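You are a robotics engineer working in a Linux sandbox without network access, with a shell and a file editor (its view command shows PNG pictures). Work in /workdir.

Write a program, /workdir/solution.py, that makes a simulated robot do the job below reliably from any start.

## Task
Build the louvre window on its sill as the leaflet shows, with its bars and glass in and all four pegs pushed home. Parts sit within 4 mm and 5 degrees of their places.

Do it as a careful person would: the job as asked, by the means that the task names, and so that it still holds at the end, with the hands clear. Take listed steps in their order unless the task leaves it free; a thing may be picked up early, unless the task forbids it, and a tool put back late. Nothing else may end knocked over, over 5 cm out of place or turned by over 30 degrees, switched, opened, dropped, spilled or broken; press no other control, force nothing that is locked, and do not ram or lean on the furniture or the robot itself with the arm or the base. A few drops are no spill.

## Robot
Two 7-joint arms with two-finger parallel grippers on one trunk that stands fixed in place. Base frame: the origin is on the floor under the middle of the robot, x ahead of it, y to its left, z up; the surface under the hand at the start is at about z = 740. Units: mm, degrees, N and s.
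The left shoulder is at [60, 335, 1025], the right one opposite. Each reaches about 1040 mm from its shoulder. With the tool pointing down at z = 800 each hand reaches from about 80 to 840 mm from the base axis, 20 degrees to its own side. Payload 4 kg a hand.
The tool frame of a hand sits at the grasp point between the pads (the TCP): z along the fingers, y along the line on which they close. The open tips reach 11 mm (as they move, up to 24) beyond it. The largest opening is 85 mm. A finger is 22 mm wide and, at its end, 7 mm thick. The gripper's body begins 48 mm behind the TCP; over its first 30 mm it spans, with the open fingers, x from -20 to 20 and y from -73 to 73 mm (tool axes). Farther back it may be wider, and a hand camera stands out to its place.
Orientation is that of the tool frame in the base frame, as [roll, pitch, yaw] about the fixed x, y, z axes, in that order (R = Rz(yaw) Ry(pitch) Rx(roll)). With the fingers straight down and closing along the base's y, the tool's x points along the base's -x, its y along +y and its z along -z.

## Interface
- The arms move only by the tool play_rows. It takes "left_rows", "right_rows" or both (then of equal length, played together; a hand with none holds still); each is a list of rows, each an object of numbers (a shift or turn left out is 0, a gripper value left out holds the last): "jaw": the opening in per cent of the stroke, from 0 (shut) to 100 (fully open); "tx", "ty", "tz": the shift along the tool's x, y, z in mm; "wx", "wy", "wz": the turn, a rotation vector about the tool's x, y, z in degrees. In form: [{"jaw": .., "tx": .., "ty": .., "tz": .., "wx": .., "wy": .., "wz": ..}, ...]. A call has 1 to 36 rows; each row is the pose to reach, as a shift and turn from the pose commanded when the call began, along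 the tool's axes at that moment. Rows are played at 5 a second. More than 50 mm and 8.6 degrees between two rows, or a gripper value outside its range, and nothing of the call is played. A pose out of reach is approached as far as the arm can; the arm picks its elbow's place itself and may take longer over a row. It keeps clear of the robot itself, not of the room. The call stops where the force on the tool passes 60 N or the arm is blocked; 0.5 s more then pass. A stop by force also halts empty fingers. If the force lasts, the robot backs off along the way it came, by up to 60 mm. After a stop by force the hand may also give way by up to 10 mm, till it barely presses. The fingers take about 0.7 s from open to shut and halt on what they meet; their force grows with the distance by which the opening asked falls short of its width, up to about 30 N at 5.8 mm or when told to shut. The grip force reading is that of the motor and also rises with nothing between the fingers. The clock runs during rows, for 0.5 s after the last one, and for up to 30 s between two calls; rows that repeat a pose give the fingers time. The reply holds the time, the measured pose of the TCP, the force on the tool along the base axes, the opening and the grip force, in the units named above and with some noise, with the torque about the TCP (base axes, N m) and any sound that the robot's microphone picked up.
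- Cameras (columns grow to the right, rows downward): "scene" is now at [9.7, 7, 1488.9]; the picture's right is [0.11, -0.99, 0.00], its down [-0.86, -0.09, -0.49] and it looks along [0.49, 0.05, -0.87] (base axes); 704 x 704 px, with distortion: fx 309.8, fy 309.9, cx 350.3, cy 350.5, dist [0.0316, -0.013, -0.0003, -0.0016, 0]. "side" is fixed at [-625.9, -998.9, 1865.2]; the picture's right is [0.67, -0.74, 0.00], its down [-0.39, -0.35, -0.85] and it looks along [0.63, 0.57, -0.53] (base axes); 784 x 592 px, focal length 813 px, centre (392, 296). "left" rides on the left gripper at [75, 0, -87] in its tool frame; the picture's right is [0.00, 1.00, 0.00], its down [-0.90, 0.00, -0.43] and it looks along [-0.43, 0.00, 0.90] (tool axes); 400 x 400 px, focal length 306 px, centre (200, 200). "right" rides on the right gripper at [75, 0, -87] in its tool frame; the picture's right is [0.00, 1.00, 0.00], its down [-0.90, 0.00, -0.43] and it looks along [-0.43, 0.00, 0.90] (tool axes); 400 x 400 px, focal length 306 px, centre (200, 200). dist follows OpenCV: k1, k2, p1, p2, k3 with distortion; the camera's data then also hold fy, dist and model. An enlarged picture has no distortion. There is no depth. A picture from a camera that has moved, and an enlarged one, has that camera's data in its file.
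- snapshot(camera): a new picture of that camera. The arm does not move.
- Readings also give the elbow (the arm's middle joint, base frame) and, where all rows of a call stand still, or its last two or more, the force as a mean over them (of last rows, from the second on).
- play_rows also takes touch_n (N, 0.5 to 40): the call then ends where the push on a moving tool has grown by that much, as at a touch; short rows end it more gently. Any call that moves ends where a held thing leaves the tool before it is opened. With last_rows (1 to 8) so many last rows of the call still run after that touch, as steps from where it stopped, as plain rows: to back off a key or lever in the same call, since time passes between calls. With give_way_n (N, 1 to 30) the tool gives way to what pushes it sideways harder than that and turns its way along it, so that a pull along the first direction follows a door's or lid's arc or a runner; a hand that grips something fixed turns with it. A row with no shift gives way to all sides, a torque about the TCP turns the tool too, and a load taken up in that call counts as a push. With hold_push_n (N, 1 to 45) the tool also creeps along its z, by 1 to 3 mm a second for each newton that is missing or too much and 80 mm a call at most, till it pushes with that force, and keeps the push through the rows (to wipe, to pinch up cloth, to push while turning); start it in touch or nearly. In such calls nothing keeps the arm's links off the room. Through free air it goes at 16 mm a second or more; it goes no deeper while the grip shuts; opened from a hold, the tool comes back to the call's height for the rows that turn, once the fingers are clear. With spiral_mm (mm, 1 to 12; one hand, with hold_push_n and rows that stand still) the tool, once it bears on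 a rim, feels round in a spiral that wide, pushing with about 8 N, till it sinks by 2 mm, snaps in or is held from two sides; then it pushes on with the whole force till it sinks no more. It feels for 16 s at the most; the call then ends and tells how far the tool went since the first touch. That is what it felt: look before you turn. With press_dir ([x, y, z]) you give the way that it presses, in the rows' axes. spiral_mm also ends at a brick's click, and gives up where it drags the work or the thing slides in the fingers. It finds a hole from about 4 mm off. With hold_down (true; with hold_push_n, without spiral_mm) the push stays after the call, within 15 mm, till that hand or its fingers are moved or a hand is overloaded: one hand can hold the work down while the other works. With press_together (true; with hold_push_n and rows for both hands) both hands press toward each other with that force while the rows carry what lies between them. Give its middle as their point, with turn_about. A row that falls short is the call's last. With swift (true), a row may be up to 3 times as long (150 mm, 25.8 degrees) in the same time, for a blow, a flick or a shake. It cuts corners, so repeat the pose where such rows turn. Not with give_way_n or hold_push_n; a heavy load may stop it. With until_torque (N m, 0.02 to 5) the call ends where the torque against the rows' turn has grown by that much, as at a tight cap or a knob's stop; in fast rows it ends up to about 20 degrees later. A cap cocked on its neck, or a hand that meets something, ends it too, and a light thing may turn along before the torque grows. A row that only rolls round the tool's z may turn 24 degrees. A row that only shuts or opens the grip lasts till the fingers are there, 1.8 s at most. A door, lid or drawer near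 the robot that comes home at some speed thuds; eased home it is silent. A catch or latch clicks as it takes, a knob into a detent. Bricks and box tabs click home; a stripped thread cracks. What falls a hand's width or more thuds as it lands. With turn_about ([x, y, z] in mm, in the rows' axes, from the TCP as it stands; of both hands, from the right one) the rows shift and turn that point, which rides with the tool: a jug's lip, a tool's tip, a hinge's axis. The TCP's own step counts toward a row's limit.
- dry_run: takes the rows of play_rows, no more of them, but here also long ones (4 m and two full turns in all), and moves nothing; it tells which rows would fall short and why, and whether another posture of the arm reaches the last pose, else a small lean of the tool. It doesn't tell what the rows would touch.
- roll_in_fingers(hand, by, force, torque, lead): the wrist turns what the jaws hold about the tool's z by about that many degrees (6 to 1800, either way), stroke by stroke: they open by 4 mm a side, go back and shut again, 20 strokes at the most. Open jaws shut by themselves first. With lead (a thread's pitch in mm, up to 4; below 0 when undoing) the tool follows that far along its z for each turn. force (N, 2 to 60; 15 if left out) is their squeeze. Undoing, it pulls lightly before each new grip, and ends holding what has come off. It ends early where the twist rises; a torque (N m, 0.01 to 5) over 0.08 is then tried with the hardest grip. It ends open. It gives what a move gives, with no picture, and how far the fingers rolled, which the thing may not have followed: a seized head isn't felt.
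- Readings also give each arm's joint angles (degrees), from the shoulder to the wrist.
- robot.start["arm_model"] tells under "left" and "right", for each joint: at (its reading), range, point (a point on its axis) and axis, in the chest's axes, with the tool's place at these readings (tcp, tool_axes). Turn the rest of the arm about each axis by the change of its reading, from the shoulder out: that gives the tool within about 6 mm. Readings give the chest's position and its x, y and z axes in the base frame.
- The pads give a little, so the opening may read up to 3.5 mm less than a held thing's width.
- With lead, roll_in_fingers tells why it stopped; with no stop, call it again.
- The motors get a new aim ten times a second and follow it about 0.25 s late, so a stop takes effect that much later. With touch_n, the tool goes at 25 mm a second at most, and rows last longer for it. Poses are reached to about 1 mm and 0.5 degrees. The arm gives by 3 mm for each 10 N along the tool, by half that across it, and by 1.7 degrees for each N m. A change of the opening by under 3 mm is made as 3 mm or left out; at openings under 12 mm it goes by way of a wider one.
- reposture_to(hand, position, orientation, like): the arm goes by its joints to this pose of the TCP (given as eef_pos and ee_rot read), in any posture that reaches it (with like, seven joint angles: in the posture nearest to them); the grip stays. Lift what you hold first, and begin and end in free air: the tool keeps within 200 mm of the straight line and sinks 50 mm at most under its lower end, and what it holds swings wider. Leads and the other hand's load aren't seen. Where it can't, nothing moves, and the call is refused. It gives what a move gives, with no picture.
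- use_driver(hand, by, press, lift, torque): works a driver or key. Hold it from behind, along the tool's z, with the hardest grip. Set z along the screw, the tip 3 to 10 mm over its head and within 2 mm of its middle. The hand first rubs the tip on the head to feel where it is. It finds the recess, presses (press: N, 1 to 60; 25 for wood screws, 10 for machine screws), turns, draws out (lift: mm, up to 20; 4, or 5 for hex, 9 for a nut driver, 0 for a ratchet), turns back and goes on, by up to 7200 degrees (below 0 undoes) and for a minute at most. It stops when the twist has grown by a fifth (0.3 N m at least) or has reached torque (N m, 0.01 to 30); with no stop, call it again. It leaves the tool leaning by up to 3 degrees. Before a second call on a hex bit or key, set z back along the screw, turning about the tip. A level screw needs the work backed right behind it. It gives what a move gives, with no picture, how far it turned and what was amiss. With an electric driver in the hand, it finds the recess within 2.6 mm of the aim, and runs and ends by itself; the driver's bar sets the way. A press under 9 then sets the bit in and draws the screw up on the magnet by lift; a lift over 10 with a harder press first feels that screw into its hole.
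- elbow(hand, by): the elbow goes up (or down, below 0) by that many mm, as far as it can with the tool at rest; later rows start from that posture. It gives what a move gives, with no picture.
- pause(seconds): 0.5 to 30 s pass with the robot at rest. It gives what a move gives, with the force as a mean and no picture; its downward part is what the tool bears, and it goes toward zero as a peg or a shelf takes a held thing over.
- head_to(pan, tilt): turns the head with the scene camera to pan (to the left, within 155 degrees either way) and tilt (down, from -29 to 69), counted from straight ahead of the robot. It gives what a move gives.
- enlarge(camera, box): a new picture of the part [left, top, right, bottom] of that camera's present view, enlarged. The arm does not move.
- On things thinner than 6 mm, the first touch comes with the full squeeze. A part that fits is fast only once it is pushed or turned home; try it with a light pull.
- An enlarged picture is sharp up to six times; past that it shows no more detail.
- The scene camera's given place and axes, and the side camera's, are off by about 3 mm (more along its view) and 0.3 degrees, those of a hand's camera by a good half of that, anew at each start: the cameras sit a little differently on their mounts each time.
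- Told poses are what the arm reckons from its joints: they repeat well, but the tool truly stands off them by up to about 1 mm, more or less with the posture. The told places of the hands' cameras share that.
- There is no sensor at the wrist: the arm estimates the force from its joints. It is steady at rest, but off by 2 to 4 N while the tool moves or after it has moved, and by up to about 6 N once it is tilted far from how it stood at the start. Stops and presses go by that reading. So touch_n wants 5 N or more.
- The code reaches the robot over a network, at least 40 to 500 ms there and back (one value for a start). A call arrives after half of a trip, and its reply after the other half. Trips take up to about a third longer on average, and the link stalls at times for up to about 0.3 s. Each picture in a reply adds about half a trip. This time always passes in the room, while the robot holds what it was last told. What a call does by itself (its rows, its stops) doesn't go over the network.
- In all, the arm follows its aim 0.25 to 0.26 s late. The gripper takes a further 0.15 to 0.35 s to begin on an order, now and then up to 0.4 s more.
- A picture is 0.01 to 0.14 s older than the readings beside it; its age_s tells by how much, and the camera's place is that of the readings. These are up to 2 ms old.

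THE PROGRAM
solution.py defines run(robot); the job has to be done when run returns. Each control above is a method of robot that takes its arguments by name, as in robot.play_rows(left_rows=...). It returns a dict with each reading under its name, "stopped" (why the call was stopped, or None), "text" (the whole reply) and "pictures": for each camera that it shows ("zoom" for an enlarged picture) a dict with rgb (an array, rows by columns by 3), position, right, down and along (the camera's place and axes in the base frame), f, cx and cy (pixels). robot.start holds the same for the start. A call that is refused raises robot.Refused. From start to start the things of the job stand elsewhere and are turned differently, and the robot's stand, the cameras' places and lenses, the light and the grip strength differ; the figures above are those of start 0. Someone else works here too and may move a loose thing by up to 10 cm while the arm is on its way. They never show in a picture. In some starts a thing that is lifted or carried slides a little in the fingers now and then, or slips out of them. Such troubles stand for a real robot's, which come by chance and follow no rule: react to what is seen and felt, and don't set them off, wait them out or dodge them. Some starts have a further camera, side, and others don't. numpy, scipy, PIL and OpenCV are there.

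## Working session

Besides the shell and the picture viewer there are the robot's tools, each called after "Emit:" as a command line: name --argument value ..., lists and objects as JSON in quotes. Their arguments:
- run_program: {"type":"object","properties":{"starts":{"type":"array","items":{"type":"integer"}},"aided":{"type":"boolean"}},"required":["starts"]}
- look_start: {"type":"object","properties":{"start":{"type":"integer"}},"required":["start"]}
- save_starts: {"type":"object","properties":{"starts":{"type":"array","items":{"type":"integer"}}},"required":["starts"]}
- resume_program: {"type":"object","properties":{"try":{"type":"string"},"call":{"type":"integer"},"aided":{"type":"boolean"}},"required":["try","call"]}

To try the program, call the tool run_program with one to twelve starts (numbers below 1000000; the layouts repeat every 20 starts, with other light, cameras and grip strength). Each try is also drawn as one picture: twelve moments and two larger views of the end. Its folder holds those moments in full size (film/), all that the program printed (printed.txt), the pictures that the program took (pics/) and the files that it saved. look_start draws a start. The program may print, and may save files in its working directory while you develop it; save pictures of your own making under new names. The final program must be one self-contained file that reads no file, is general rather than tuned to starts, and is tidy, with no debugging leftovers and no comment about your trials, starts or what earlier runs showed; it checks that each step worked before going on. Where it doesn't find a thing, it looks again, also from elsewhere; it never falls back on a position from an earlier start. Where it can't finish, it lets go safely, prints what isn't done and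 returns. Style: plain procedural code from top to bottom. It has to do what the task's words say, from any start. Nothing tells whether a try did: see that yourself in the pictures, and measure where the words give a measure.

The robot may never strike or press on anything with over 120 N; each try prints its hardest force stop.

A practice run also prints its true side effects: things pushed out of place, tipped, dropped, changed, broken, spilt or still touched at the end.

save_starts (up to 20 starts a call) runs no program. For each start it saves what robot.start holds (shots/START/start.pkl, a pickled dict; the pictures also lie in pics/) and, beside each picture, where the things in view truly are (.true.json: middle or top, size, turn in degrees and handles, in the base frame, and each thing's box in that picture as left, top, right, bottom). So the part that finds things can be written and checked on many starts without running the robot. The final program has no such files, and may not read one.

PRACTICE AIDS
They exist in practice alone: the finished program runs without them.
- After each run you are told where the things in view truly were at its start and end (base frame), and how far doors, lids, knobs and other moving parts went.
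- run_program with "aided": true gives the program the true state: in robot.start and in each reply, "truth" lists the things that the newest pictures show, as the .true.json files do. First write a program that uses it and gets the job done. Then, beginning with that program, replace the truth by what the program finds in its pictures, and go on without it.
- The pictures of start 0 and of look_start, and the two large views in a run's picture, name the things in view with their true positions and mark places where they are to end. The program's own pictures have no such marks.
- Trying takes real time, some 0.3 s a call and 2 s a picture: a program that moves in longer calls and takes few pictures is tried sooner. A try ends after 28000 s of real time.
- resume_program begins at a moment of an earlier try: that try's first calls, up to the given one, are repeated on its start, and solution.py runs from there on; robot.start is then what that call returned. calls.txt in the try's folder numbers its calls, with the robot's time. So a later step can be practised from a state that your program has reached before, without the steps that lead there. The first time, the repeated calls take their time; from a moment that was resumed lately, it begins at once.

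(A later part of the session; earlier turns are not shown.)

```bash
cd /workdir; cat dev/40_find.py dev/50_handle.py dev/80_job.py dev/90_run.py
```

```text
# ---------------------------------------------------------------- finding things

def spot(views, thing, span=(8, 8, 0, 0, 0, 3)):
    """Fits a thing that stands on the table to the views. Tells whether it is there; if not, it keeps its pose."""
    before = thing["pose"]
    there = measure(views, thing, span, ON_TABLE) > 0.55
    note("spot", thing["name"], [v["id"] for v in views], pp(thing["pose"]), fmt(between(before, thing["pose"])), "%.2f" % support(views, thing))  #D
    if not there:
        draw(views, [thing])  #D
        relocate(thing, before)
    return there


def find(thing):
    """Searches the table round a thing with the head's camera and, failing that, with a free hand's."""
    span = (200, 170, 0, 0, 0, 45)
    park()
    region = [corners(thing) + (x, y, 0) for x in (-span[0], span[0]) for y in (-span[1], span[1])]
    if spot([look("scene", np.vstack(region))], thing, span):
        spot([look("scene", corners(thing), 30)], thing)
        return
    x, y = thing["pose"][:2, 3]
    hand = "left" if y > 0 else "right"
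    for ahead in () if laden(hand) else (0, -100, 100):
        travel(hand, shift(x + ahead - 100, y, 1170) @ pointing(0, 15 * SIDE[hand]))
        if spot([look(hand)], thing, span):
            return
    raise Trouble("cannot find the " + thing["name"])


def survey():
    """Finds the sill, the rail and the holders of the other parts, each on its side of the table."""
    sill = new_part("sill", beam_model(124, 370, 40, FRAME_X, (18.8, 28.8), 5.25, -15), shift(550, 30, TABLE + 40))
    rail = new_part("head rail", beam_model(58, 350, 32, 0, (19.6, 29.6), 6.4, -16), shift(450, 30, TABLE + 32))
    rack = new_part("bar rack", block_model(220, 80, 40), shift(520, -220, TABLE + 40))
    block = new_part("peg block", block_model(55, 128, 37), shift(520, -340, TABLE + 37))
    stand = new_part("jamb stand", block_model(220, 80, 40), shift(520, 300, TABLE + 40))
    crate = new_part("rack of glass", model([]), shift(550, 450, TABLE + 10))
    job.update(sill=sill, rail=rail, rack=rack, block=block, stand=stand)
    job["bars"] = [new_part("bar", bar_model(), shift(42 * k, 0, -32), rack) for k in range(-2, 3)]
    job["jambs"] = [new_part("jamb", jamb_model(side), shift(-60 * side), stand) for side in (-1, 1)]
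    job["blades"] = [new_part("glass blade", blade_model(), shift(0, y) @ turn("z", 90), crate) for y in (-36, 0, 36)]
    job["pegs"] = [new_part("peg", peg_model(), shift(-27.5, y, -14), block) for y in (-48, -16, 16, 48)]
    things = [sill, rail, rack, block, stand]
    for thing in things:
        find(thing)
    calibrate(things)
    find(crate)


def calibrate(things):
    """Fits the cameras' mounts, so that all their views agree on the things on the table."""
    sill, rail = things[:2]
    for _ in range(3):
        close = []
        middle = (sill["pose"][:3, 3] + rail["pose"][:3, 3]) / 2
        for hand, side in (("right", -1), ("left", 1)):
            close.append(look(hand))
            for yaw, back, aside, lean in ((-15, 30, 80, 0), (15, 120, 0, 15), (75, 40, 30, 0)):
                move(hand, shift(middle[0] - back, middle[1] + side * aside, CLEAR) @ turn("z", side * yaw) @ pointing(lean))
                close.append(look(hand))
            park()
        far = [look("scene", np.vstack([corners(thing) for thing in group]), 30) for group in (things[:2], things[2:4], things[4:])]
        if fit_mounts(close, far, things):
            return
        for camera in ("scene",) + HANDS:
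            job[camera]["mount"] = np.eye(4)
        for thing in things:
            find(thing)
    raise Trouble("the cameras do not agree on where the things are")


def fit_to_fingers(views):
    """Shifts a hand's camera on its mount until it shows the open fingers where they are."""
    hand, found = views[0]["camera"], []
    fingers, told = {"model": fingers_model(), "pose": np.eye(4)}, job[hand]["on_tool"]
    for x, z in itertools.product((0, -2.5, 2.5), repeat=2):
        own = [{**view, "told": told, "pose": told @ job[hand]["mount"] @ shift(x, 0, z), "arms": []} for view in views]
        mount = fit(own, [(fingers, np.zeros(6))], 2.5, {hand: (3, 3, 3, 0, 0, 0)})[hand]
        found.append((support(own, fingers), mount))
        if found[-1][0] > 0.96:
            break
    job[hand]["mount"] = max(found, key=lambda result: result[0])[1]
    for view in views:
        view["pose"] = view["told"] @ job[hand]["mount"]


def fit_mounts(close, far, things):
    """Places the things by the hands' views, and the head's camera by the things. Tells whether the views then agree."""
    free = [(thing, ON_TABLE) for thing in things]
    for thing in things:
        search(close, thing, (25, 25, 0, 0, 0, 2))
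    for reach in (5.0, 3.0, 2.0):
        for views in (close[:4], close[4:]):
            fit_to_fingers(views)
        for hand, mount in fit(close, free, reach, {hand: (0, 0, 0, 0.3, 0.3, 0.3) for hand in HANDS}).items():
            job[hand]["mount"] = mount
    align(far[0], things[0], (25, 25, 0, 0, 0, 2))
    for view in far:
        view["pose"] = far[0]["pose"]
    for reach in (5.0, 2.0):
        mounts = fit(close + far, free, reach, {"scene": (3, 3, 6, 0.3, 0.3, 0.3)})
    agreement = [support(views, thing) for views in (close[:4], close[4:], far) for thing in things[:2]]
    job["scene"]["mount"] = mounts["scene"]
    for camera in ("scene",) + HANDS: note("mount", camera, pp(job[camera]["mount"]))  #D
    for thing in things: note(thing["name"], pp(thing["pose"]), fmt([support([v], thing) for v in close + far], 2))  #D
    note("agreement", fmt(agreement, 2))  #D
    return min(agreement) > 0.6


def window_corners():
    """The corners of the room that the window and its pegs take up."""
    return apply(job["sill"]["pose"], [(x, y, z) for x, z in ((62, 0), (-122, -40), (FRAME_X, 245)) for y in (-185, 185)])


def view_window():
    """A picture of the window with the arms out of the way; the sill and a head rail on it are fitted to it."""
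    sill, rail = job["sill"], job["rail"]
    for _ in range(2):
        park()
        views = [look("scene", window_corners(), 20)]
        if spot(views, sill):
            if rail["home"]:
                measure(views, rail, (4, 4, 2, 1, 1, 1), (2, 2, 0.3, 0.3, 0.3, 0.5))
            return views
        find(sill)
    raise Trouble("cannot see the sill")


def seat_of(part):
    """Where a part belongs, on the sill or the head rail as that stands now."""
    return part["beam"]["pose"] @ part["seat"]


def inspect(views, part):
    """Looks for a part in its seat, where it then counts as held by the sill. Tells whether it is home."""
    before, found = part["pose"], []
    for out, play in IN_SEAT[part["name"]]:
        part["pose"] = seat_of(part) @ shift(-out)
        found.append((measure_about(views, part, seat_of(part), play, np.array(play) / 2 + 0.3), part["pose"]))
        if found[-1][0] > 0.95:
            break
    seen, part["pose"] = max(found, key=lambda result: result[0])
    off = between(seat_of(part), part["pose"])
    note("inspect", part["name"], views[0]["id"], fmt(off), fmt([f[0] for f in found], 2), part["name"] == "bar" or "%.2f" % coloured(views[0], part)); draw(views, [job["sill"], part])  #D
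    faint = part["name"] in ("peg", "glass blade")
    needed = {"peg": 0.8, "bar": 0.92 if norm((part["pose"] - before)[:3, 3]) > 15 else 0.6}.get(part["name"], 0.6)
    if seen > needed and (not faint or coloured(views[0], part) > 0.55):
        part.update(holder=job["sill"], astray=False, home=max(abs(off[0]), abs(off[1]) - 1, off[2]) < 2.5 and not part.get("loose"))
    else:
        part.update(holder=None, astray=True, home=False, pose=before)
    return part["home"]


def find_rail():
    """Finds the head rail where it lies flat, on the table or on the stand of the jambs."""
    rail = job["rail"]
    pose, rail["astray"] = level(rail["pose"]), True
    for top in sorted((TABLE + 32, TABLE + 72), key=lambda z: abs(z - pose[2, 3])):
        rail["pose"] = raised(pose, top - pose[2, 3])
        if attempt(find, rail):
            rail["astray"] = False
            return
    raise Trouble("the head rail does not lie flat where it was left")

# ---------------------------------------------------------------- handling parts

def held(hand):
    return contents(job[hand])[0]


def close_on(hand, part, width):
    """Shuts the fingers. Tells whether they have the part, which then counts as held."""
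    note("grip", part["name"], fmt(job["last"][hand + "_force"]), job["last"][hand + "_joint angles"])  #D
    if abs(set_jaws(hand, 0) - width) > 3:
        note("WIDTH", job["last"][hand + "_width"])  #D
        return False
    part["holder"] = job[hand]
    job[hand].update(width=width, trail=[tool_pose(hand)])
    return True


def draw_out(hand, step):
    """Draws the held part out of the window by a step. If it is so fast that the window would come along, it is let go."""
    start = tool_pose(hand)
    for _ in range(3):
        if feel(hand, shift(*step) @ start, 12, stride=3.0) and norm(job["last"][hand + "_force"]) < 15:
            job[hand]["trail"] = [pose for pose in job[hand]["trail"] if norm((pose - start)[:3, 3]) > norm(step)] + [tool_pose(hand)]
            return
        move(hand, start, stride=3.0)
        wiggle(hand, step / norm(step), 2)
    move(hand, start, stride=3.0)
    let_go(hand, job[hand]["width"] + 15)
    raise Trouble("a part is stuck in the window")


def pick(part, opening, hover, lift, about=np.eye(4)):
    """Takes a part from above and lifts it, unless its hand has it already. For a round part, the grip may be turned about it."""
    hand, grip, width = GRIPS[part["name"]]
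    if part["holder"] is job[hand]:
        return
    grip = about @ grip
    base = part["holder"] or part
    for _ in range(4):
        travel(hand, backed(part["pose"] @ grip, hover), opening)
        views = [look(hand, corners(base), 25)]
        if not spot(views, base):
            find(base)
            continue
        draw(views, [base] + contents(base))  #D
        goal = part["pose"] @ grip
        move(hand, backed(goal, 50))
        if feel(hand, goal, 10, stride=5.0) and close_on(hand, part, width):
            part["pose"] = part["pose"] @ about
            if lift and base is job["sill"]:
                draw_out(hand, lift * part["pose"][:3, 2])
            elif lift:
                move(hand, backed(tool_pose(hand), lift), stride=15.0)
            job[hand]["trail"] = [tool_pose(hand)]
            return
        set_jaws(hand, opening)
        move(hand, backed(tool_pose(hand), hover))
    part.update(holder=None, astray=True)
    raise Trouble("cannot get hold of the " + part["name"])


def tool_for(hand, goal):
    """The tool's pose that puts the held part at the goal."""
    return goal @ inverse(held(hand)["pose"]) @ tool_pose(hand)


def check_sill():
    """Makes sure that the sill and the jambs have stayed in their places, as far as the arms let them be seen."""
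    sill = job["sill"]
    view = look("scene", window_corners(), 20)
    align(view, sill, (2, 2, 0, 0, 0, 0))
    note("check", view["id"], "%.2f" % support([view], sill, *job["jambs"]), len(outline(view, sill)), "%.2f" % support([view], sill))  #D
    if len(outline(view, sill)) > 80 and support([view], sill, *job["jambs"]) < 0.55:
        raise Trouble("the sill is not where it was")


def approach(hand, goal, opening=None, height=CLEAR):
    """Travels to a goal at the window, with a look at the sill before the hand comes down."""
    move(hand, *route(hand, goal, height), opening=opening)
    check_sill()
    move(hand, goal)


def sight(hand, anchors, margin):
    """Measures the held part, which may have slid, against the parts that it is to meet.

    Gives how far it is from where it was thought to be, or None if it or they are not seen.
    """
    part, tool = held(hand), tool_pose(hand)
    before, points, found = part["pose"], corners(part), []
    views = [look(hand, points[points[:, 2] < points[:, 2].min() + 130], margin), look("scene", points, 70)]
    for view in views:
        align(view, anchors[0], (3, 3, 3, 0, 0, 0))
    fit(views, [(anchor, np.zeros(6)) for anchor in anchors], 1.5, {view["camera"]: LENS for view in views})
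    for slide, span in SLIDES:
        part["pose"] = backed(tool, -slide) @ inverse(tool) @ before
        found.append((measure_about(views, part, tool, span, np.array(IN_FINGERS) * (3 if found else 1)), part["pose"]))
        if found[-1][0] > 0.85:
            break
    seen, part["pose"] = max(found, key=lambda result: result[0])
    note("sight", [v["id"] for v in views], fmt(between(tool, part["pose"] @ inverse(before) @ tool)), "held", fmt([f[0] for f in found], 2), fmt([support([v], job[hand]) for v in views], 2), "anchors", fmt([support([v], a) for a in anchors for v in views], 2), [fmt(apply(v["pose"] @ inverse(v["told"] @ job[v["camera"]]["mount"]), points.mean(0)) - points.mean(0), 1) for v in views]); draw(views, [job[hand]] + anchors)  #D
    if seen > 0.68 and support(views, anchors[0]) > 0.6:
        return norm(corners(part) - points).max()
    part["pose"] = before
    return None


def slide_in(hand, seat, way, force, short):
    """Pushes the held part along the way to its seat. Tells whether it got there, or less than short mm from it."""
    def left():
        note("in", fmt(between(seat, held(hand)["pose"]), 2), fmt(job["last"][hand + "_force"]))  #D
        return (seat - held(hand)["pose"])[:3, 3] @ way
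    feel(hand, shift(*way * (left() + 4)) @ tool_pose(hand), force)
    return left() < short


def insert(hand, anchors, seat, entry, lead, force, gap, short=6.0, higher=0.0):
    """Puts the held part into the seat, which is a pose on the first of the anchors.

    entry leads from the seat to where the part just meets the mouth, in the part's frame.
    lead is the point that goes in first. Before each go it is measured, gap mm from the mouth
    and that much higher. After a miss, the aim is taken a little to the side.
    """
    part, entry, asides = held(hand), np.array(entry, float), iter((0, 1.2, -1.2, 0, 2, -2))
    out = entry / norm(entry)
    way, ready = -seat[:3, :3] @ out, seat @ shift(*entry + gap * out)
    for _ in range(6):
        move(hand, tool_for(hand, raised(ready, higher)), stride=15.0)
        error = sight(hand, anchors, gap + 20)
        if error is None:
            raise Trouble("the %s or its place is not to be seen where it should be" % part["name"])
        if error > 8:
            continue
        if higher:
            move(hand, tool_for(hand, ready), stride=15.0)
        mouth = seat @ shift(*entry + 5 * out) @ shift(y=next(asides))
        settle(hand, tool_for(hand, mouth), apply(inverse(tool_pose(hand)) @ part["pose"], lead))
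        note("lined", fmt(apply(part["pose"], lead) - apply(mouth, lead), 2), fmt(between(seat, part["pose"])[3:], 2), job["last"][hand + "_joint angles"])  #D
        if slide_in(hand, seat, way, force, short):
            return
        draw_out(hand, way * ((ready - part["pose"])[:3, 3] @ way))
    raise Trouble("the %s does not go in" % part["name"])


def let_go(hand, opening, back=60.0):
    """Opens the fingers and draws them back. The part is astray until it has been seen again."""
    held(hand).update(holder=None, astray=True)
    set_jaws(hand, opening)
    move(hand, backed(tool_pose(hand), back), stride=15.0)


def retrace(hand):
    """Carries the held part back along the way it came, to just over where it was taken."""
    trail = job[hand]["trail"][::-1]
    follow(hand, [step for pose, after in zip([tool_pose(hand)] + trail, trail) for step in path(pose, [after], 45.0)[:-1]] + trail[-1:])
    job[hand]["trail"] = [tool_pose(hand)]


def put_down(hand):
    """Lowers the held part until it rests on something, and lets go."""
    feel(hand, raised(tool_pose(hand), TABLE - 8 - corners(held(hand))[:, 2].min()), 8, stride=3.0)
    let_go(hand, job[hand]["width"] + 15)


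# ---------------------------------------------------------------- the job

def attempt(step, *arguments):
    """Does a step. Tells whether it went without trouble."""
    try:
        step(*arguments)
    except (Trouble, job["robot"].Refused) as trouble:
        note("TROUBLE", trouble); dev_trouble()  #D
        print("Trouble: %s." % trouble)
        return False
    return True


def withdraw():
    """Takes the hands away from the window after a trouble."""
    park()
    for hand in filter(laden, HANDS):
        retrace(hand)


def review(part):
    """Looks at the window, and for the part in its seat if it has been let go. One that does not seem home gets a second look."""
    views = view_window()
    if (part["holder"] is job["sill"] or (part["astray"] and not part["holder"])) and not inspect(views, part):
        missed = part["astray"] and part["name"] == "peg"
        inspect(look_round(seat_of(part)[:3, 3], 70) if missed else view_window(), part)


def install(part, beam, seat, put):
    """Works at a part until a picture shows it home in its seat on the beam."""
    if any(p["home"] and p["name"] == part["name"] and p["beam"] is beam and norm(p["seat"][:3, 3] - seat[:3, 3]) < 1 for p in job["parts"]): return  #D
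    part.update(beam=beam, seat=seat)
    for _ in range(14):
        dev_save("%s%d_%d" % (part["name"], sum(p["home"] and p["name"] == part["name"] for p in job["parts"]) + 1, _))  #D
        stray = next((other for other in (job["rail"], part) if other["astray"]), None)
        if not (attempt(recover, stray) if stray else attempt(put, part)):
            attempt(withdraw)
        if not attempt(review, part):
            review(part)
        if part["home"]:
            return
    raise Trouble("the %s does not go home" % part["name"])


def build():
    """The leaflet's steps, in their order."""
    sill, rail = job["sill"], job["rail"]
    for bar, hole in zip(job["bars"], (2, 1, 0, -1, -2)):
        install(bar, sill, bar_seat(hole), put_bar)
    for jamb, y in zip(job["jambs"], (-JAMB_Y, JAMB_Y)):
        install(jamb, sill, shift(FRAME_X, y), put_jamb)
    for y in (JAMB_Y, -JAMB_Y):
        install(next_peg(y), sill, shift(-62, y, -15), put_peg)
    for index, blade in enumerate(job["blades"]):
        install(blade, sill, shift(FRAME_X) @ clip_frame(index), put_blade)
    install(rail, sill, shift(FRAME_X, 0, JAMB_HEIGHT + 32), put_rail)
    for y in (JAMB_Y, -JAMB_Y):
        install(next_peg(y), rail, shift(-29, y, -16), put_peg)
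    for peg in job["pegs"]:
        review(peg)
        if not peg["home"]:
            install(peg, peg["beam"], peg["seat"], put_peg)


def stand_down():
    """Puts down what the hands hold, where it came from if the way there is free, and parks them."""
    for hand, step in itertools.product(HANDS, (retrace, put_down)):
        if contents(job[hand]):
            attempt(step, hand)
    attempt(park)


def run(robot):
    job.clear()
    job.update(robot=robot, last=dict(robot.start), parts=[], random=np.random.default_rng(0))
    dev_start(robot)  #D
    try:
        if not dev_resume():  #D
            set_up_cameras(); survey()  #D
        #F set_up_cameras()
        #F survey()
        build()
    except (Trouble, Lost, robot.Refused) as trouble:
        note("GAVE UP", trouble); dev_trouble()  #D
        print("Stopping, as %s." % trouble)
        stand_down()
    missing = [part["name"] for part in job["parts"] if part["name"] in IN_SEAT and not part["home"]]
    print("Not in place: %s." % ", ".join(missing) if missing else "The window is built.")
```

```bash
cd /workdir; cat dev/70_recover.py; cat dev/dbg.py; cat /tmp/hook.py
```

```text
# ---------------------------------------------------------------- parts that went astray

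# The core of each kind of part: a box, as its pose (x along its length) and half its size, and its colour.
CORES = {"bar": (shift(z=BAR_LENGTH / 2) @ turn("y", -90), np.array([BAR_LENGTH / 2, 4.6, 4.6]), "iron"),
         "jamb": (shift(z=JAMB_HEIGHT / 2) @ turn("y", -90), np.array([JAMB_HEIGHT / 2, 14, 29]), "wood"),
         "peg": (shift(17), np.array([33, 4.1, 4.1]), "beech"),
         "glass blade": (shift(z=38) @ turn("z", 90), np.array([123, 2.5, 38]), "pane"),
         "head rail": (shift(z=-16) @ turn("z", 90), np.array([175.0, 29, 16]), "wood")}
HALF_TURNS = [np.eye(4), turn("y", 180), turn("x", 180), turn("z", 180)]
CUBE = box_edges(box((-1, -1, -1), (1, 1, 1)), 0.08)[:, :3]
MEETING = np.array([370.0, 0.0, 1150.0])    # where a part goes from hand to hand
HOVER = 60.0


def furniture():
    """The table, and the leaflet that stands behind the sill."""
    return [box((0, -900, 0), (1200, 900, TABLE)), box((150, -230, -40), (300, 230, 260), job["sill"]["pose"])]


def solids_but(part):
    return furniture() + [solid for other in job["parts"] if other is not part for solid in solids_of(other)]


def inside(points, solids, margin=0.0):
    return np.any([(np.abs(apply(inverse(pose), points)) < half + margin).all(-1) for pose, half in solids], axis=0)


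def unexplained(view, part):
    """The view without the hands and the edges of all other things, and paler where those have the part's colour."""
    def hull(points):
        return cv2.convexHull(project(view, points).astype(np.int32))

    tint = CORES[part["name"]][2]
    edges, colours = np.ones((2, view["size"], view["size"]), np.float32)
    for other in job["parts"]:
        if other is not part and other["model"]["solids"]:
            points, along = np.split(outline(view, other), 2, axis=1)
            strokes = project(view, apply(other["pose"], np.stack([points - 2.5 * along, points + 2.5 * along], 1)))
            cv2.polylines(edges, list(strokes.astype(np.int32)), False, 0, int(2 + 2 * view["f"] / norm(between(view["pose"], other["pose"])[:3])))
            if other["model"]["tint"] == part["model"]["tint"]:
                cv2.fillConvexPoly(colours, hull(corners(other)), 0.6)
    for points in map(box_corners, view["arms"]):
        if apply(inverse(view["pose"]), points)[:, 2].min() > 0:
            cv2.fillConvexPoly(colours, hull(points), 0)
    return {**view, "slopes": [slope * edges[..., None] for slope in view["slopes"]], tint: likeness(view, tint) * colours}


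def rate_cores(views, part, twists, grain):
    """How well the views show the part's core at each pose, which has to rest on something and be clear of the other things."""
    _, half, tint = CORES[part["name"]]
    edges = box_edges(box(-half, half), half[0] / 8)
    spots = np.outer(np.linspace(-0.9, 0.9, 9), half) * (1, 0.5, 0.5)
    turns = Rotation.from_rotvec(twists[:, 3:], degrees=True)
    rating = 0
    for view in views:
        eyes = turns.inv().apply(view["pose"][:3, 3] - twists[:, :3])
        rim = (np.trunc(1.001 * edges[:, :3] / half) * eyes[:, None] > half).sum(2) == 1
        rating += rate_poses(view, np.eye(4), edges, {tint: spots}, twists, grain, rim + 1e-6)
    foot = twists[:, 2] - np.abs(turns.as_matrix()[:, 2]) @ half - TABLE
    return rating * (foot > -4) * np.where(foot < 50, 1, 0.85) * ~inside(twists[:, :3], solids_but(part), 1)


def hunt(views, part, point, reach):
    """Gives the pose of the part's core that suits the views best, in any attitude and up to reach mm beside the point."""
    _, half, tint = CORES[part["name"]]
    random = job["random"]
    points = np.c_[point[:2] + random.uniform(-reach, reach, (400000, 2)), TABLE + 290 * random.random(400000) ** 2]
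    points = points[~inside(points, solids_but(part), 1)]
    merit = sum(sample(likeness(view, tint), np.resize(project(view, points), (400, 1000, 2))).ravel()[:len(points)] for view in views)
    points = points[np.argsort(random.random(len(points)) * len(views) / 2 - merit)[:6000]]
    angles = random.uniform(-180, 180, (180000, 3))
    angles[::2, :2] = np.round(angles[::2, :2] / 90) * 90
    twists = np.c_[np.repeat(points, 30, axis=0), Rotation.from_euler("xyz", angles, degrees=True).as_rotvec(degrees=True)]
    for grain, kept in ((12, 2000), (9, 1000), (6, 500), (4, 300), (3, 200), (2, 100), (1.5, 100), (1.5, 1)):
        grain = min(grain, half[0] / 7)
        rating = np.concatenate([rate_cores(views, part, twists[i:i + 4000], grain) for i in range(0, len(twists), 4000)])
        best = np.repeat(twists[np.argsort(-rating)[:kept]], 25, axis=0)
        jitter = random.normal(0, grain / 2, best.shape) * random.exponential(1, (len(best), 1)) * (np.arange(len(best)) % 25 > 0)[:, None]
        turns = Rotation.from_rotvec(best[:, 3:], degrees=True)
        twists = np.c_[best[:, :3] + turns.apply(jitter[:, :3] * (2, 1, 1)),
                       (turns * Rotation.from_rotvec(jitter[:, 3:] / (half[1:].max(), half[0], half[0]))).as_rotvec(degrees=True)]
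    note("hunt", [v["id"] for v in views], pp(from_twist(best[0])), "%.2f" % (rating.max() / len(views)))  #D
    return from_twist(best[0])


def recognise(views, part, poses):
    """Fits a part whose core has about one of the poses, whichever way round it lies. Tells whether it is seen there."""
    core, half, _ = CORES[part["name"]]
    found = []
    for pose in poses:
        for flip in HALF_TURNS[:2 if half[1] == half[2] else 4]:
            part["pose"] = pose @ flip @ inverse(core)
            measure_about(views, part, pose, (16, 3, 3, 6, 2, 2), (8, 4, 4, 8, 4, 4))
            free = ~inside(apply(part["pose"] @ core, 0.7 * half * CUBE), solids_but(part))
            found.append((free.mean() * np.mean(sorted(support([view], part) for view in views)[1:]), part["pose"]))
    seen, part["pose"] = max(found, key=lambda result: result[0])
    note("recognise", pp(part["pose"] @ core), fmt([f[0] for f in found], 2), fmt([support([v], part) for v in views], 2)); draw(views, [part])  #D
    return seen > 0.78


def look_round(point, radius):
    """Views of a place on the table, from the head and from three sides with the nearer hand."""
    park()
    views = [look("scene", point, radius)]
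    hand = free_hands(point[1])[0]
    for ahead, aside, spin in ((0, 110, 0), (110, 0, 90), (-100, 0, 90)):
        x, y = np.clip(point[:2] + (ahead, aside * SIDE[hand]), (300, -600), (680, 600))
        spin += max(np.degrees(np.arctan2(abs(y) - SHOULDER["left"][1], x)), 0) * 1.3
        travel(hand, aloft(hand, shift(x, y) @ pointing(0, spin * SIDE[hand]), CLEAR + 20), opening=85)
        views.append(look(hand, point, radius))
    return views


def locate(part):
    """Finds a part that lies about, searching ever farther from where it was lost. Gives the views that show it."""
    core, half, _ = CORES[part["name"]]
    last = part["pose"]
    for aside, reach in [(0, 80)] * (part["name"] == "peg") + [(0, 220), (0, 400), (250, 300), (-250, 300)]:
        point = np.r_[(last @ core)[:2, 3] + (0, aside), TABLE + 40]
        views = [unexplained(view, part) for view in look_round(point, reach)]
        point = hunt(views, part, point, reach)[:3, 3]
        for _ in range(2):
            views = look_round(point, half[0] + 40)
            poses = [hunt(shown, part, point, half[0] / 2 + 10) for shown in ([unexplained(view, part) for view in views], views)]
            if recognise(views, part, poses):
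                return views
            point = (part["pose"] @ core)[:3, 3]
    part["pose"] = last
    raise Lost("cannot find the " + part["name"])


def usual_grips(part):
    """The grips by which a part can be fitted. Each comes with the turn of the part into itself that makes it the usual one."""
    core, (_, usual, width) = CORES[part["name"]][0], GRIPS[part["name"]]
    rolls = range(0, 360, 15) if part["model"]["rounds"] else [0]
    flips = HALF_TURNS[:{"bar": 2, "head rail": 2, "glass blade": 4}.get(part["name"], 1)]
    turns = [core @ turn("x", roll) @ flip @ inverse(core) for roll in rolls for flip in flips]
    return [{"tool": same @ raised(usual, higher), "width": width, "cost": higher, "turn": same} for same in turns for higher in (0, 6)]


def grips_on(part, hand):
    """The ways in which a hand may take a part, with their costs: as it is held for fitting, or anywhere round its core."""
    core, half, _ = CORES[part["name"]]
    fitter = hand == GRIPS[part["name"]][0]
    grips = usual_grips(part) if fitter else []
    rolls = range(0, 360, 12 if part["model"]["rounds"] else 90)
    places = np.linspace(-1, 1, 15) * (112 if part["name"] == "bar" else min(63, 0.7 * half[0]))
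    for roll, along, depth, lean, spin in itertools.product(rolls, places, (28, 20, 14, 9, 7.5, 4), (0, -20, 20), (0, 180)):
        across, deep = half[1:] if roll % 180 == 0 else half[:0:-1]
        if min(1.4 * deep, 12) < depth < 2 * deep + 10:
            tool = core @ turn("x", roll) @ shift(along, 0, deep - depth) @ pointing(lean, spin) @ shift(z=-finger_reach(2 * across))
            grips.append({"tool": tool, "width": 2 * across, "cost": 90 + 60 * fitter + abs(lean) / 2 + 200 / depth, "turn": None})
    return grips


def awkwardness(hand, tools, liked):
    """How hard each pose of the tool is for the arm: its reach, the bend and turn of its wrist, the way that it points."""
    way = tools[:, :3, 2]
    arm = tools[:, :3, 3] - WRIST * way - SHOULDER[hand]
    reach = norm(arm)
    bend = np.degrees(np.arccos((arm * way).sum(1) / reach)) - np.interp(reach, (250, 500, 660, 730), (96, 57, 30, 8))
    slant = np.degrees(np.arccos(np.clip(way @ liked / norm(liked), -1, 1)))
    excess = [reach - 680, 280 - reach, 3 * (bend - 105), np.abs(wrist_turn(hand, tools)[0] - 20) - 155, 3 * (slant - 50)]
    return slant / 2 + 4 * np.maximum(excess, 0).sum(0)


def clash(solids, way, others):
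    """Whether boxes that arrive along the way meet the other boxes: so they do if no plane parts some pair."""
    mine, theirs = (np.array([pose[:3].T * np.r_[half - 0.7, 1][:, None] for pose, half in boxes]) for boxes in (solids, others))
    mine, theirs = np.repeat(mine, len(others), axis=0), np.tile(theirs, (len(solids), 1, 1))
    spans = np.concatenate([mine[:, :3], theirs[:, :3], np.tile(200 * way, (len(mine), 1, 1))], axis=1)
    first, second = np.triu_indices(7, 1)
    planes = np.cross(spans[:, first], spans[:, second])
    apart = np.abs(planes @ (mine[:, 3] - 200 * way - theirs[:, 3])[..., None])[..., 0]
    return not (apart > np.abs(planes @ spans.swapaxes(1, 2)).sum(2) + 1e-6).any(1).all()


def rank_grips(part, hand, poses, cost_of):
    """The hand's grips on the part, each with the one of the part's poses that suits it best, as (cost, hand, grip, pose)."""
    middles = (poses @ CORES[part["name"]][0])[:, :2, 3]
    ranked = []
    for grip in grips_on(part, hand):
        tools = poses @ grip["tool"]
        lever = norm(tools[:, :2, 3] - middles)
        costs = grip["cost"] + cost_of(tools @ shift(z=-HOVER)) + lever / 4 + np.maximum(lever - 60, 0)
        ranked.append((costs.min(), hand, grip, poses[costs.argmin()]))
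    return [choice for choice in ranked if choice[0] < 350]


def open_hand(part, grip, aside=0.0, back=0.0):
    """The boxes round the open hand at a grip, its finger tips as far ahead as when it has shut."""
    opening = min(grip["width"] + 14, 85)
    ahead = finger_reach(grip["width"]) - finger_reach(opening)
    return hand_solids(part["pose"] @ grip["tool"] @ shift(0, aside, ahead - back), opening)


def leaves_room(part, hand, grip):
    """Whether the hand that fits the part, if it is not this one, can take it over from this grip."""
    fitter, giver = GRIPS[part["name"]][0], [(pose, half + 5) for pose, half in open_hand(part, grip)]
    return hand == fitter or any(not clash(open_hand(part, usual), (part["pose"] @ usual["tool"])[:3, 2], giver)
                                 for usual in usual_grips(part))


def first_workable(part, choices, is_clear, moves):
    """The cheapest choice that is clear of other things and that the arms can follow, of those unlike any tried before."""
    tried = part.setdefault("tried", [])
    for cost, hand, grip, pose in sorted(choices, key=lambda choice: choice[0])[:12000]:
        tool = pose @ grip["tool"]
        if any(norm(tool[:3, 3] - old[:3, 3]) < 20 and np.trace(tool[:3, :3].T @ old[:3, :3]) > 2.8 for old in tried):
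            continue
        if is_clear(grip, pose) and leaves_room(part, hand, grip):
            tried.append(tool)
            note("plan", hand, "%.0f" % cost, grip["turn"] is not None, grip.get("aside", ""), grip["width"], pp(tool), len(tried))  #D
            if all(can_follow(*move) for move in moves(hand, grip, pose)):
                return hand, grip, pose
    tried.clear()
    raise Trouble("no hand can get at the " + part["name"])


def plan_fetch(part, former):
    """The hand and grip for a part that lies about, rather one like the tool's former pose.

    For a low part, a finger may first shove a neighbour aside.
    """
    others = solids_but(part)
    firm = furniture() + [solid for other in job["parts"] if other["holder"] or other is part for solid in solids_of(other)]

    def is_clear(grip, pose):
        way, aside = (pose @ grip["tool"])[:3, 2], grip["aside"]
        return not (clash(open_hand(part, grip), way, firm) or clash(open_hand(part, grip, aside), way, others)
                    or clash(open_hand(part, grip, aside, HOVER), -UP, others + solids_of(part)))

    def moves(hand, grip, pose):
        tool = pose @ grip["tool"]
        return [(hand, [*route(hand, tool @ shift(z=-HOVER)), tool @ shift(z=-HOVER), tool, backed(tool, 85)])]

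    choices = []
    for hand in free_hands(0):
        for cost, _, grip, pose in rank_grips(part, hand, part["pose"][None], lambda tools: awkwardness(hand, tools, -UP)):
            cost += 15 - 5 * np.sum((former * (pose @ grip["tool"]))[:3, :3])
            low = np.ptp(corners(part)[:, 2]) < 22 and abs((pose @ grip["tool"])[2, 1]) < 0.15
            choices += [(cost + 60 * bool(aside) + abs(aside), hand, {**grip, "aside": aside}, pose)
                        for aside in ((0, -8, 8, -16, 16, -24, 24) if low else (0,))]
    return first_workable(part, choices, is_clear, moves)[:2]


def from_meeting(hand, tool):
    """The poses that lead an empty hand from a part in the other one to where it parks."""
    hover = tool @ shift(z=-HOVER)
    return [hover, *turning(hand, shift(y=180 * SIDE[hand]) @ hover, parking(hand))]


def uprighting(hand, part, tool):
    """The poses that turn a part in its usual grip upright."""
    usual = GRIPS[part["name"]][1]
    return turning(hand, tool, shift(*tool[:3, 3] - usual[:3, 3]) @ usual)


def plan_passing(giver, taker):
    """The taker's grip on the part that the giver holds, and the part's pose for that."""
    part = held(giver)
    others = [(pose, half + 4) for pose, half in hand_solids(tool_pose(giver), job[giver]["width"] + 14)] + solids_of(part)

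    def is_clear(grip, pose):
        inward = (part["pose"] @ inverse(pose))[:3, 1] * SIDE[giver]
        return not (clash(open_hand(part, grip), (part["pose"] @ grip["tool"])[:3, 2], others)
                    or clash(open_hand(part, grip, 0, HOVER), inward, others))

    def moves(_, grip, pose):
        giving, taking = tool_for(giver, pose), pose @ grip["tool"]
        after = [] if grip["turn"] is None else uprighting(taker, part, taking)
        return [(giver, turning(giver, tool_pose(giver), giving) + from_meeting(giver, giving)),
                (taker, [*from_meeting(taker, taking)[::-1], taking, *after])]

    poses = np.tile(shift(*MEETING), (6000, 1, 1))
    poses[:, :3, :3] = Rotation.random(len(poses), job["random"]).as_matrix()
    poses = poses @ inverse(CORES[part["name"]][0])
    costs = awkwardness(giver, tool_for(giver, poses), np.array([0.3, -0.8 * SIDE[giver], -0.5]))
    poses, costs = poses[costs < 30], costs[costs < 30]
    choices = rank_grips(part, taker, poses, lambda tools: costs + awkwardness(taker, tools, np.array([0.3, -0.7 * SIDE[taker], -0.7])))
    return first_workable(part, choices, is_clear, moves)[1:]


def seize(hand, part, grip):
    """Goes in along the fingers and takes the part."""
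    start, goal, aside = tool_pose(hand), part["pose"] @ grip["tool"], grip.get("aside", 0)
    settle(hand, goal @ shift(0, aside, 10 - HOVER))
    if aside and feel(hand, goal @ shift(0, aside, -16), 8, stride=4.0):
        move(hand, goal @ shift(0, -3 * np.sign(aside), -16), goal @ shift(z=-16), stride=3.0)
    feel(hand, goal, 8, stride=4.0)
    note("seize", fmt(between(goal, tool_pose(hand))))  #D
    if not (norm(between(goal, tool_pose(hand))) < 4 and close_on(hand, part, grip["width"])):
        set_jaws(hand, grip["width"] + 14)
        move(hand, start, stride=15.0)
        raise Trouble("cannot get hold of the " + part["name"])
    part["tried"].clear()
    if grip["turn"] is not None:
        part.update(pose=part["pose"] @ grip["turn"], astray=False)


def fetch_stray(part):
    """Takes up a part that lies about, with whichever hand and grip can get at it."""
    for holder in (job["rack"], job["block"], job["stand"]):
        attempt(find, holder)
    former = part["pose"] @ GRIPS[part["name"]][1]
    views = locate(part)
    park()
    hand, grip = plan_fetch(part, former)
    travel(hand, part["pose"] @ grip["tool"] @ shift(0, grip["aside"], -HOVER), grip["width"] + 14)
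    views.append(look(hand))
    fit(views, [(part, (2, 2, 2, 2, 2, 2))])
    note("near", fmt([support([v], part) for v in views], 2)); draw(views[-1:], [part])  #D
    seize(hand, part, grip)
    if part["name"] == "peg":
        sunk = inside(apply(part["pose"], np.outer(np.arange(PEG_SHAFT), (1, 0, 0))), solids_but(part)).sum()
        move(hand, tool_for(hand, part["pose"] @ shift(-sunk - 4 if sunk else 0)), stride=6.0)
    move(hand, backed(tool_pose(hand), 85), stride=10.0)
    job[hand]["trail"] = [tool_pose(hand)]


def pass_over(part):
    """Passes the held part to the other hand, unless it turns out to have swung in the fingers."""
    giver, taker = HANDS if part["holder"] is job["left"] else HANDS[::-1]
    if contents(job[taker]):
        retrace(taker)
        put_down(taker)
        park()
    aside = shift(*MEETING + (50, 250 * SIDE[giver], 0) - (part["pose"] @ CORES[part["name"]][0])[:3, 3])
    move(giver, raised(tool_pose(giver), max(CLEAR - 50 - corners(part)[:, 2].min(), 0)), aside @ tool_pose(giver), stride=25.0)
    grip, pose = plan_passing(giver, taker)
    move(giver, *turning(giver, tool_pose(giver), tool_for(giver, pose)), stride=25.0)
    way = from_meeting(taker, part["pose"] @ grip["tool"])
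    move(taker, *way[::-1], stride=25.0, opening=grip["width"] + 14)
    views, before = [look(taker), look("scene", corners(part), 60)], part["pose"]
    for span in ((10, 4, 10, 6, 10, 4), (25, 4, 20, 6, 90, 4)):
        part["pose"] = before
        seen = measure_about(views, part, tool_pose(giver), span, np.array(span) / 2)
        note("offered", fmt(between(before, part["pose"])), fmt([support([v], part) for v in views], 2), job["last"][giver + "_joint angles"]); draw(views, [part])  #D
        if seen > 0.7:
            break
    else:
        part["pose"] = before
    if seen > 0.7 and norm(between(before @ grip["tool"], part["pose"] @ grip["tool"])) < 20:
        seize(taker, part, grip)
        set_jaws(giver, job[giver]["width"] + 14)
        move(giver, *from_meeting(giver, tool_pose(giver)), stride=25.0)
    else:
        move(taker, *way, stride=25.0)
    park()


def recover(part):
    """Brings a part that is astray into the usual grip of its hand, and holds it upright."""
    if part["holder"] is None:
        fetch_stray(part)
    for _ in range(3):
        if part["astray"]:
            pass_over(part)
    hand = GRIPS[part["name"]][0]
    if not part["astray"] and (part["name"] in ("bar", "jamb") or tool_pose(hand)[2, 3] > CLEAR):
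        move(hand, *uprighting(hand, part, tool_pose(hand)))
        job[hand]["trail"] = [tool_pose(hand)]


# ================================================================ development only
import pickle, time
DBG={'n':0,'calls':0,'views':[]}
def fmt(a,n=1): return '['+' '.join('%.*f'%(n,x) for x in np.ravel(a))+']'
def pp(P): return fmt(P[:3,3])+fmt(Rotation.from_matrix(P[:3,:3]).as_euler('xyz',degrees=True),2)
def note(*a):
    with open('log.txt','a') as f: print('%d'%DBG['calls'],*a,file=f)
def dev_start(robot):
    DBG.update(n=0,calls=0,views=[])
    class R:
        Refused=robot.Refused; start=robot.start
        def __getattr__(s,k):
            def f(**kw):
                r=getattr(robot,k)(**kw); DBG['calls']+=1
                if k not in('enlarge','dry_run') and not(k=='pause' and DBG.get('reply',{}).get('stopped')): DBG['reply']=r
                if k=='enlarge': DBG['rgb']=r['pictures']['zoom']['rgb']
                if r.get('truth'): DBG['truth']=r['truth']
                if k in('play_rows','reposture_to'):
                    hs=[h for h in HANDS if h+'_rows' in kw] or HANDS
                    snd=[l for l in r['text'].splitlines() if 'sound' in l.lower() or 'heard' in l.lower()]
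                    if r['stopped'] or snd or max(norm(np.array(r[h+'_force'])) for h in hs)>7 or DBG.get('loud'):
                        note('   >',k,*[(h[0],fmt(r[h+'_eef_pos']),fmt(r[h+'_force']),r[h+'_width']) for h in hs],(r['stopped'] or '').replace('the force on the tool changed by as much as was asked','TOUCH').split('; the commanded pose')[0][:250],*snd)
                return r
            return f
    job['robot']=R()
_look=look
def look(camera, points=None, margin=15.0):
    v=_look(camera,points,margin); v['id']=DBG['calls']; v['rgb']=DBG['rgb']
    d={k:v[k] for k in('camera','told','f','centre','arms','pose','id')}; d['rgb']=cv2.imencode('.jpg',v['rgb'][...,::-1],[1,97])[1]
    d['parts']=[(p['name'],p['pose']) for p in job['parts']]; d['tool']={h:tool_pose(h) for h in HANDS}
    with open('views.pkl','ab') as f: pickle.dump(d,f)
    return v
def overlay(view,parts,size=600):
    k=size/view['rgb'].shape[0]; im=cv2.resize(np.ascontiguousarray(view['rgb'][...,::-1]),None,fx=k,fy=k,interpolation=cv2.INTER_CUBIC)
    for part in parts:
        P,way,off=match_edges(view,part,1.0)
        for u,o in zip(project(view,apply(part['pose'],P))*k-.5,off):
            cv2.circle(im,(int(u[0]*16),int(u[1]*16)),16,(0,255,0) if abs(o)<0.8 else (255,0,255),-1,cv2.LINE_AA,4)
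    cv2.putText(im,str(view['id']),(5,20),0,.7,(0,255,255),2)
    return im
def draw(views,parts):
    for v in views: cv2.imwrite('ov%04d.jpg'%v['id'],overlay(v,parts))
def dev_save(name):
    name=name.replace(' ','_'); note('==== SAVE',name,'call',DBG['calls'])
    pickle.dump({k:v for k,v in job.items() if k not in('robot','last')},open('job_%s.pkl'%name,'wb'))
def dev_load(path):
    job.update(pickle.load(open(path,'rb')))
    for h in HANDS: relocate(job[h],tool_pose(h))
def dev_resume():
    if RESUME: dev_load(RESUME)
    if 'dev_hook' in globals(): dev_hook()
    return bool(RESUME)
def dev_trouble():
    note(DBG['reply']['text'])
    dev_save('trouble%d'%DBG['calls'])
    for c,p in(('scene',[(300,-550,740),(800,600,1000)]),('left',None),('right',None)): draw([look(c,p)],[])
_next_peg=next_peg
def next_peg(y):
    for p in job['pegs']:
        if 'seat' in p and not p['home']: return p
    return _next_peg(y)
# fault injection: part['fuse'] = number of moving rows after which the fingers open
_call=call
def call(control, **kw):
    if control=='play_rows':
        for hand in HANDS:
            rows=kw.get(hand+'_rows')
            for part in contents(job[hand]):
                if rows and part.get('fuse') is not None and len([k for k in kw if k.endswith('_rows')])==1:
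                    k=part['fuse']
                    if k>=len(rows): part['fuse']-=len(rows); continue
                    part['fuse']=None; jaw=float(min(100,(job[hand]['width']+14)/.85))
                    note('DROP',part['name'],'from',pp(part['pose']),'row',k,'of',len(rows))
                    rows=rows[:k]+[{**r,'jaw':jaw} for r in (rows+rows[-1:]*3)[k:k+3]]
                    job['robot'].play_rows(**{hand+'_rows':rows})
                    job['robot'].pause(seconds=1.5)
                    return _call('play_rows',**{hand+'_rows':[{'jaw':0.0}]*2})
    return _call(control, **kw)
def true_sill():
    t=[t for t in job['last'].get('truth',[]) if t['name']=='window sill'][0]
    return np.r_[t['centre'][:2],t['yaw']]
def build():
    peg=next_peg(-JAMB_Y)
    back_beam(peg)
    way=seat_of(peg)[:3,0]; start=tool_pose('left'); last=true_sill()
    for i in range(70):
        d=1.5+0.12*i
        t=tool_pose('left')
        rows=[as_row(t,shift(*-way*k)@start) for k in (d,d,d,d-1.2,d-1.2)]
        r=call('play_rows',left_rows=rows)
        now=true_sill(); note('TOUCH',i,fmt(now),fmt(r['left_force']),r['stopped'])
        if np.abs(now-last).max()>2: print('kick',i,now-last)
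        last=now
```

```bash
cd /workdir; cat mv.py; python mv.py | tail -30; grep -h backed runs/080_start1{26,27}/log.txt | cut -c1-100; grep -n "def hand_solids" -A22 dev/20_vision.py
```

```text
import re,glob,sys,numpy as np
for f in sorted(glob.glob('/workdir/runs/0[6-9]*_start*/log.txt')):
    last=None; phase=''
    for l in open(f):
        m=re.match(r'(\d+) ==== SAVE (\S+)',l)
        if m and not m[2].startswith('trouble'): phase=m[2]
        m=re.match(r'(\d+) spot sill \S+ \[(\S+) (\S+) \S+\]\[\S+ \S+ (\S+)\].* (\S+)$',l)
        if m and float(m[5])>.6 and phase:
            p=np.array([float(m[i]) for i in(2,3,4)])
            if last is not None and (np.hypot(*(p-last)[:2])>4 or abs(p-last)[2]>1.3): print(f.split('/')[3],phase,m[1],(p-last).round(1),'x=%d'%last[0])
            last=p
071_start101 peg1_0 233 [-14.6   6.5  -2.7] x=601
071_start101 peg2_0 315 [-32.6   7.3  11.4] x=587
071_start106 peg1_1 256 [-5.   1.7 -2.7] x=593
078_start111 peg3_0 570 [-33.4  13.5  12.4] x=600
078_start111 peg3_1 587 [-27.    7.5   9.5] x=567
078_start111 peg3_2 604 [-27.9   2.1   9.5] x=540
078_start111 peg3_3 621 [-30.2  -2.1  10.7] x=512
078_start111 peg3_4 638 [-28.6  -7.8  11.2] x=482
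078_start111 peg3_5 655 [-29.2 -15.   11.7] x=454
078_start111 peg3_6 672 [-26.4 -19.6  12.2] x=424
078_start111 peg3_7 695 [-25.1 -25.8  13.2] x=397
078_start111 peg3_8 712 [-18.6 -29.4  12.8] x=372
078_start121 peg1_0 237 [-33.2   1.9  -4.4] x=601
080_start120 peg2_1 352 [-12.2 -73.5   2.4] x=535
080_start126 peg1_1 262 [-3.6  5.6 -1.4] x=593
080_start126 peg2_0 337 [-28.8   4.6  11.6] x=590
080_start141 peg1_0 256 [-12.5   6.9   2.2] x=602
197 backed [12.8 -0.9 -2.5] [1.3 0.4 1.7] [-11.9, 63.9, -39.0, 64.6, 19.0, 57.0, 75.5] [426.9, 413.9
230 backed [12.6 -0.8 -2.7] [-0.6 -0.9 1.0] [-12.1, 64.5, -40.1, 63.9, 20.1, 57.8, 74.6] [427.9, 416
273 backed [12.5 -0.9 -2.7] [0.8 0.3 0.8] [-12.5, 64.9, -40.2, 63.1, 19.5, 58.9, 77.0] [429.2, 419.2
318 backed [13.8 -1.9 -2.5] [2.6 -0.7 0.1] [11.6, 72.2, -42.3, 48.3, 17.7, 55.9, 62.1] [453.0, 257.0
369 backed [14.5 -1.1 -2.7] [-1.5 2.5 2.1] [14.9, 67.3, -35.4, 53.3, 20.9, 53.5, 44.8] [435.1, 237.0
426 backed [14.5 -1.0 -2.4] [2.2 0.0 -0.1] [14.9, 67.6, -35.6, 52.3, 20.9, 54.6, 45.2] [436.1, 236.0
624 backed [12.4 -1.2 -2.7] [-1.2 2.1 1.4] [-21.0, 29.9, -41.3, 81.4, 2.0, 67.0, 66.0] [250.1, 410.1
653 backed [12.2 -1.3 -2.2] [0.9 0.6 2.2] [-20.4, 29.9, -40.2, 80.9, 1.3, 67.6, 66.7] [251.2, 408.0,
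701 backed [11.9 -1.5 -2.5] [0.1 -0.1 0.8] [19.6, 46.4, -30.8, 48.2, 9.4, 75.2, 41.1] [346.9, 234.1,
729 backed [12.0 -1.2 -2.3] [0.9 1.4 2.6] [19.9, 46.4, -30.5, 48.0, 9.3, 75.5, 41.2] [346.8, 232.9, 
240 backed [12.8 -0.7 -2.5] [2.8 2.0 -2.8] [-6.7, 58.0, -20.9, 69.3, -1.6, 53.1, 87.3] [412.1, 377.0
270 backed [13.0 -1.3 -2.7] [1.6 0.0 -1.5] [-7.0, 58.3, -22.0, 69.0, -0.4, 53.2, 86.6] [413.0, 379.0
326 backed [12.4 -1.0 -2.1] [3.2 1.6 -1.4] [18.3, 69.1, -29.3, 45.1, 11.7, 60.1, 58.9] [433.9, 213.0
356 backed [12.4 -1.4 -2.8] [3.1 -0.8 -2.4] [16.2, 66.4, -21.4, 52.8, -6.5, 51.6, 71.5] [431.0, 227.
555 backed [12.0 -0.8 -2.8] [-0.6 1.0 -1.2] [-20.8, 42.0, -51.6, 66.5, 14.3, 77.5, 68.2] [317.0, 435
583 backed [11.8 -1.0 -2.3] [1.3 1.5 -2.6] [-20.9, 42.1, -51.2, 66.2, 13.5, 77.6, 69.0] [316.9, 437.
631 backed [11.7 -1.7 -2.6] [1.1 1.6 -1.3] [10.0, 48.7, -43.7, 52.6, 10.5, 70.3, 51.2] [370.1, 281.9
660 backed [11.1 -1.9 -2.7] [1.4 0.9 -2.1] [9.8, 48.7, -44.0, 52.9, 10.6, 70.1, 51.5] [370.0, 283.9,
35:def hand_solids(tool, opening):
36-    """Rough boxes round a hand: six for its fingers, three for its body and its camera, two for its wrist."""
37-    half, tip = opening / 2, finger_reach(opening)
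38-    fingers = [box((-wide, side * half, tip - back), (wide, side * (half + thick), tip - front), tool)
39-               for wide, thick, front, back in ((11.5, 8, 0, 22), (14, 16, 22, 42), (18, 36, 42, 104)) for side in (-1, 1)]
40-    return fingers + [box((-21, -45 - half, -80), (21, 45 + half, -47), tool),
41-                      box((20, -20, -140), (100, 20, -80), tool), box((0, -48, -185), (85, 48, -140), tool),
42-                      box((-52, -50, -350), (52, 50, -80), tool), box((-66, -66, -370), (66, 66, -245), tool)]
43-
44-
45-def arm_solids(hand, own_camera):
46-    """Rough boxes round an arm, to know what it hides."""
47-    tool, elbow = tool_pose(hand), np.array(job["last"][hand + "_elbow"])
48-    solids = hand_solids(tool, job["last"][hand + "_width"])[:6 if own_camera else 9]
49-    wrist, palm = apply(tool, [(0, 0, -WRIST), (0, 0, -120)])
50-    for start, end, half in () if own_camera else ((SHOULDER[hand], elbow, 47), (elbow, wrist, 39), (wrist, palm, 39)):
51-        link = shift(*start)
52-        link[:3, :3] = Rotation.align_vectors([end - start], [UP])[0].as_matrix()
53-        solids.append(box((-half, -half, -half), (half, half, norm(end - start) + half), link))
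54-    return solids
55-
56-
57-def look(camera, points=None, margin=15.0):
```

```bash
cd /workdir; ls runs | tail -8; grep TOUCH runs/084*/log.txt | cut -c1-100 | awk 'NR%4==0 || (NR>0 && 0)'; cat runs/084*/printed.txt
```

```text
080_start130
080_start135
080_start139
080_start141
081_start120
082_start120
083_start126
084_start126
9 TOUCH 3 [589.0 45.0 -94.0] [1.5 -0.9 2.0] None
13 TOUCH 7 [589.0 45.0 -94.0] [-0.1 1.7 1.8] None
17 TOUCH 11 [589.0 45.0 -94.0] [-0.9 1.6 2.1] None
21 TOUCH 15 [589.0 45.0 -95.0] [2.6 0.6 2.0] None
25 TOUCH 19 [588.0 45.0 -95.0] [2.9 0.6 2.2] None
29 TOUCH 23 [588.0 45.0 -95.0] [1.0 0.4 3.5] None
33 TOUCH 27 [574.0 48.0 -90.0] [-2.7 0.9 1.9] None
37 TOUCH 31 [574.0 48.0 -90.0] [-1.8 0.1 2.2] None
41 TOUCH 35 [574.0 48.0 -90.0] [-3.1 0.0 2.4] None
45 TOUCH 39 [574.0 48.0 -90.0] [-2.3 0.6 1.8] None
49 TOUCH 43 [574.0 48.0 -90.0] [-1.7 -0.1 3.1] None
53 TOUCH 47 [574.0 48.0 -90.0] [-2.0 0.9 2.1] None
57 TOUCH 51 [574.0 48.0 -90.0] [-1.4 0.4 2.2] None
61 TOUCH 55 [574.0 48.0 -91.0] [-2.1 0.9 2.2] None
65 TOUCH 59 [574.0 48.0 -91.0] [-2.2 0.5 2.3] None
69 TOUCH 63 [574.0 48.0 -91.0] [0.9 2.0 2.0] None
73 TOUCH 67 [573.0 48.0 -91.0] [2.7 -0.8 3.5] None
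kick 26 [-14.   3.   5.]
Not in place: head rail, glass blade, glass blade, glass blade, peg, peg, peg.
```

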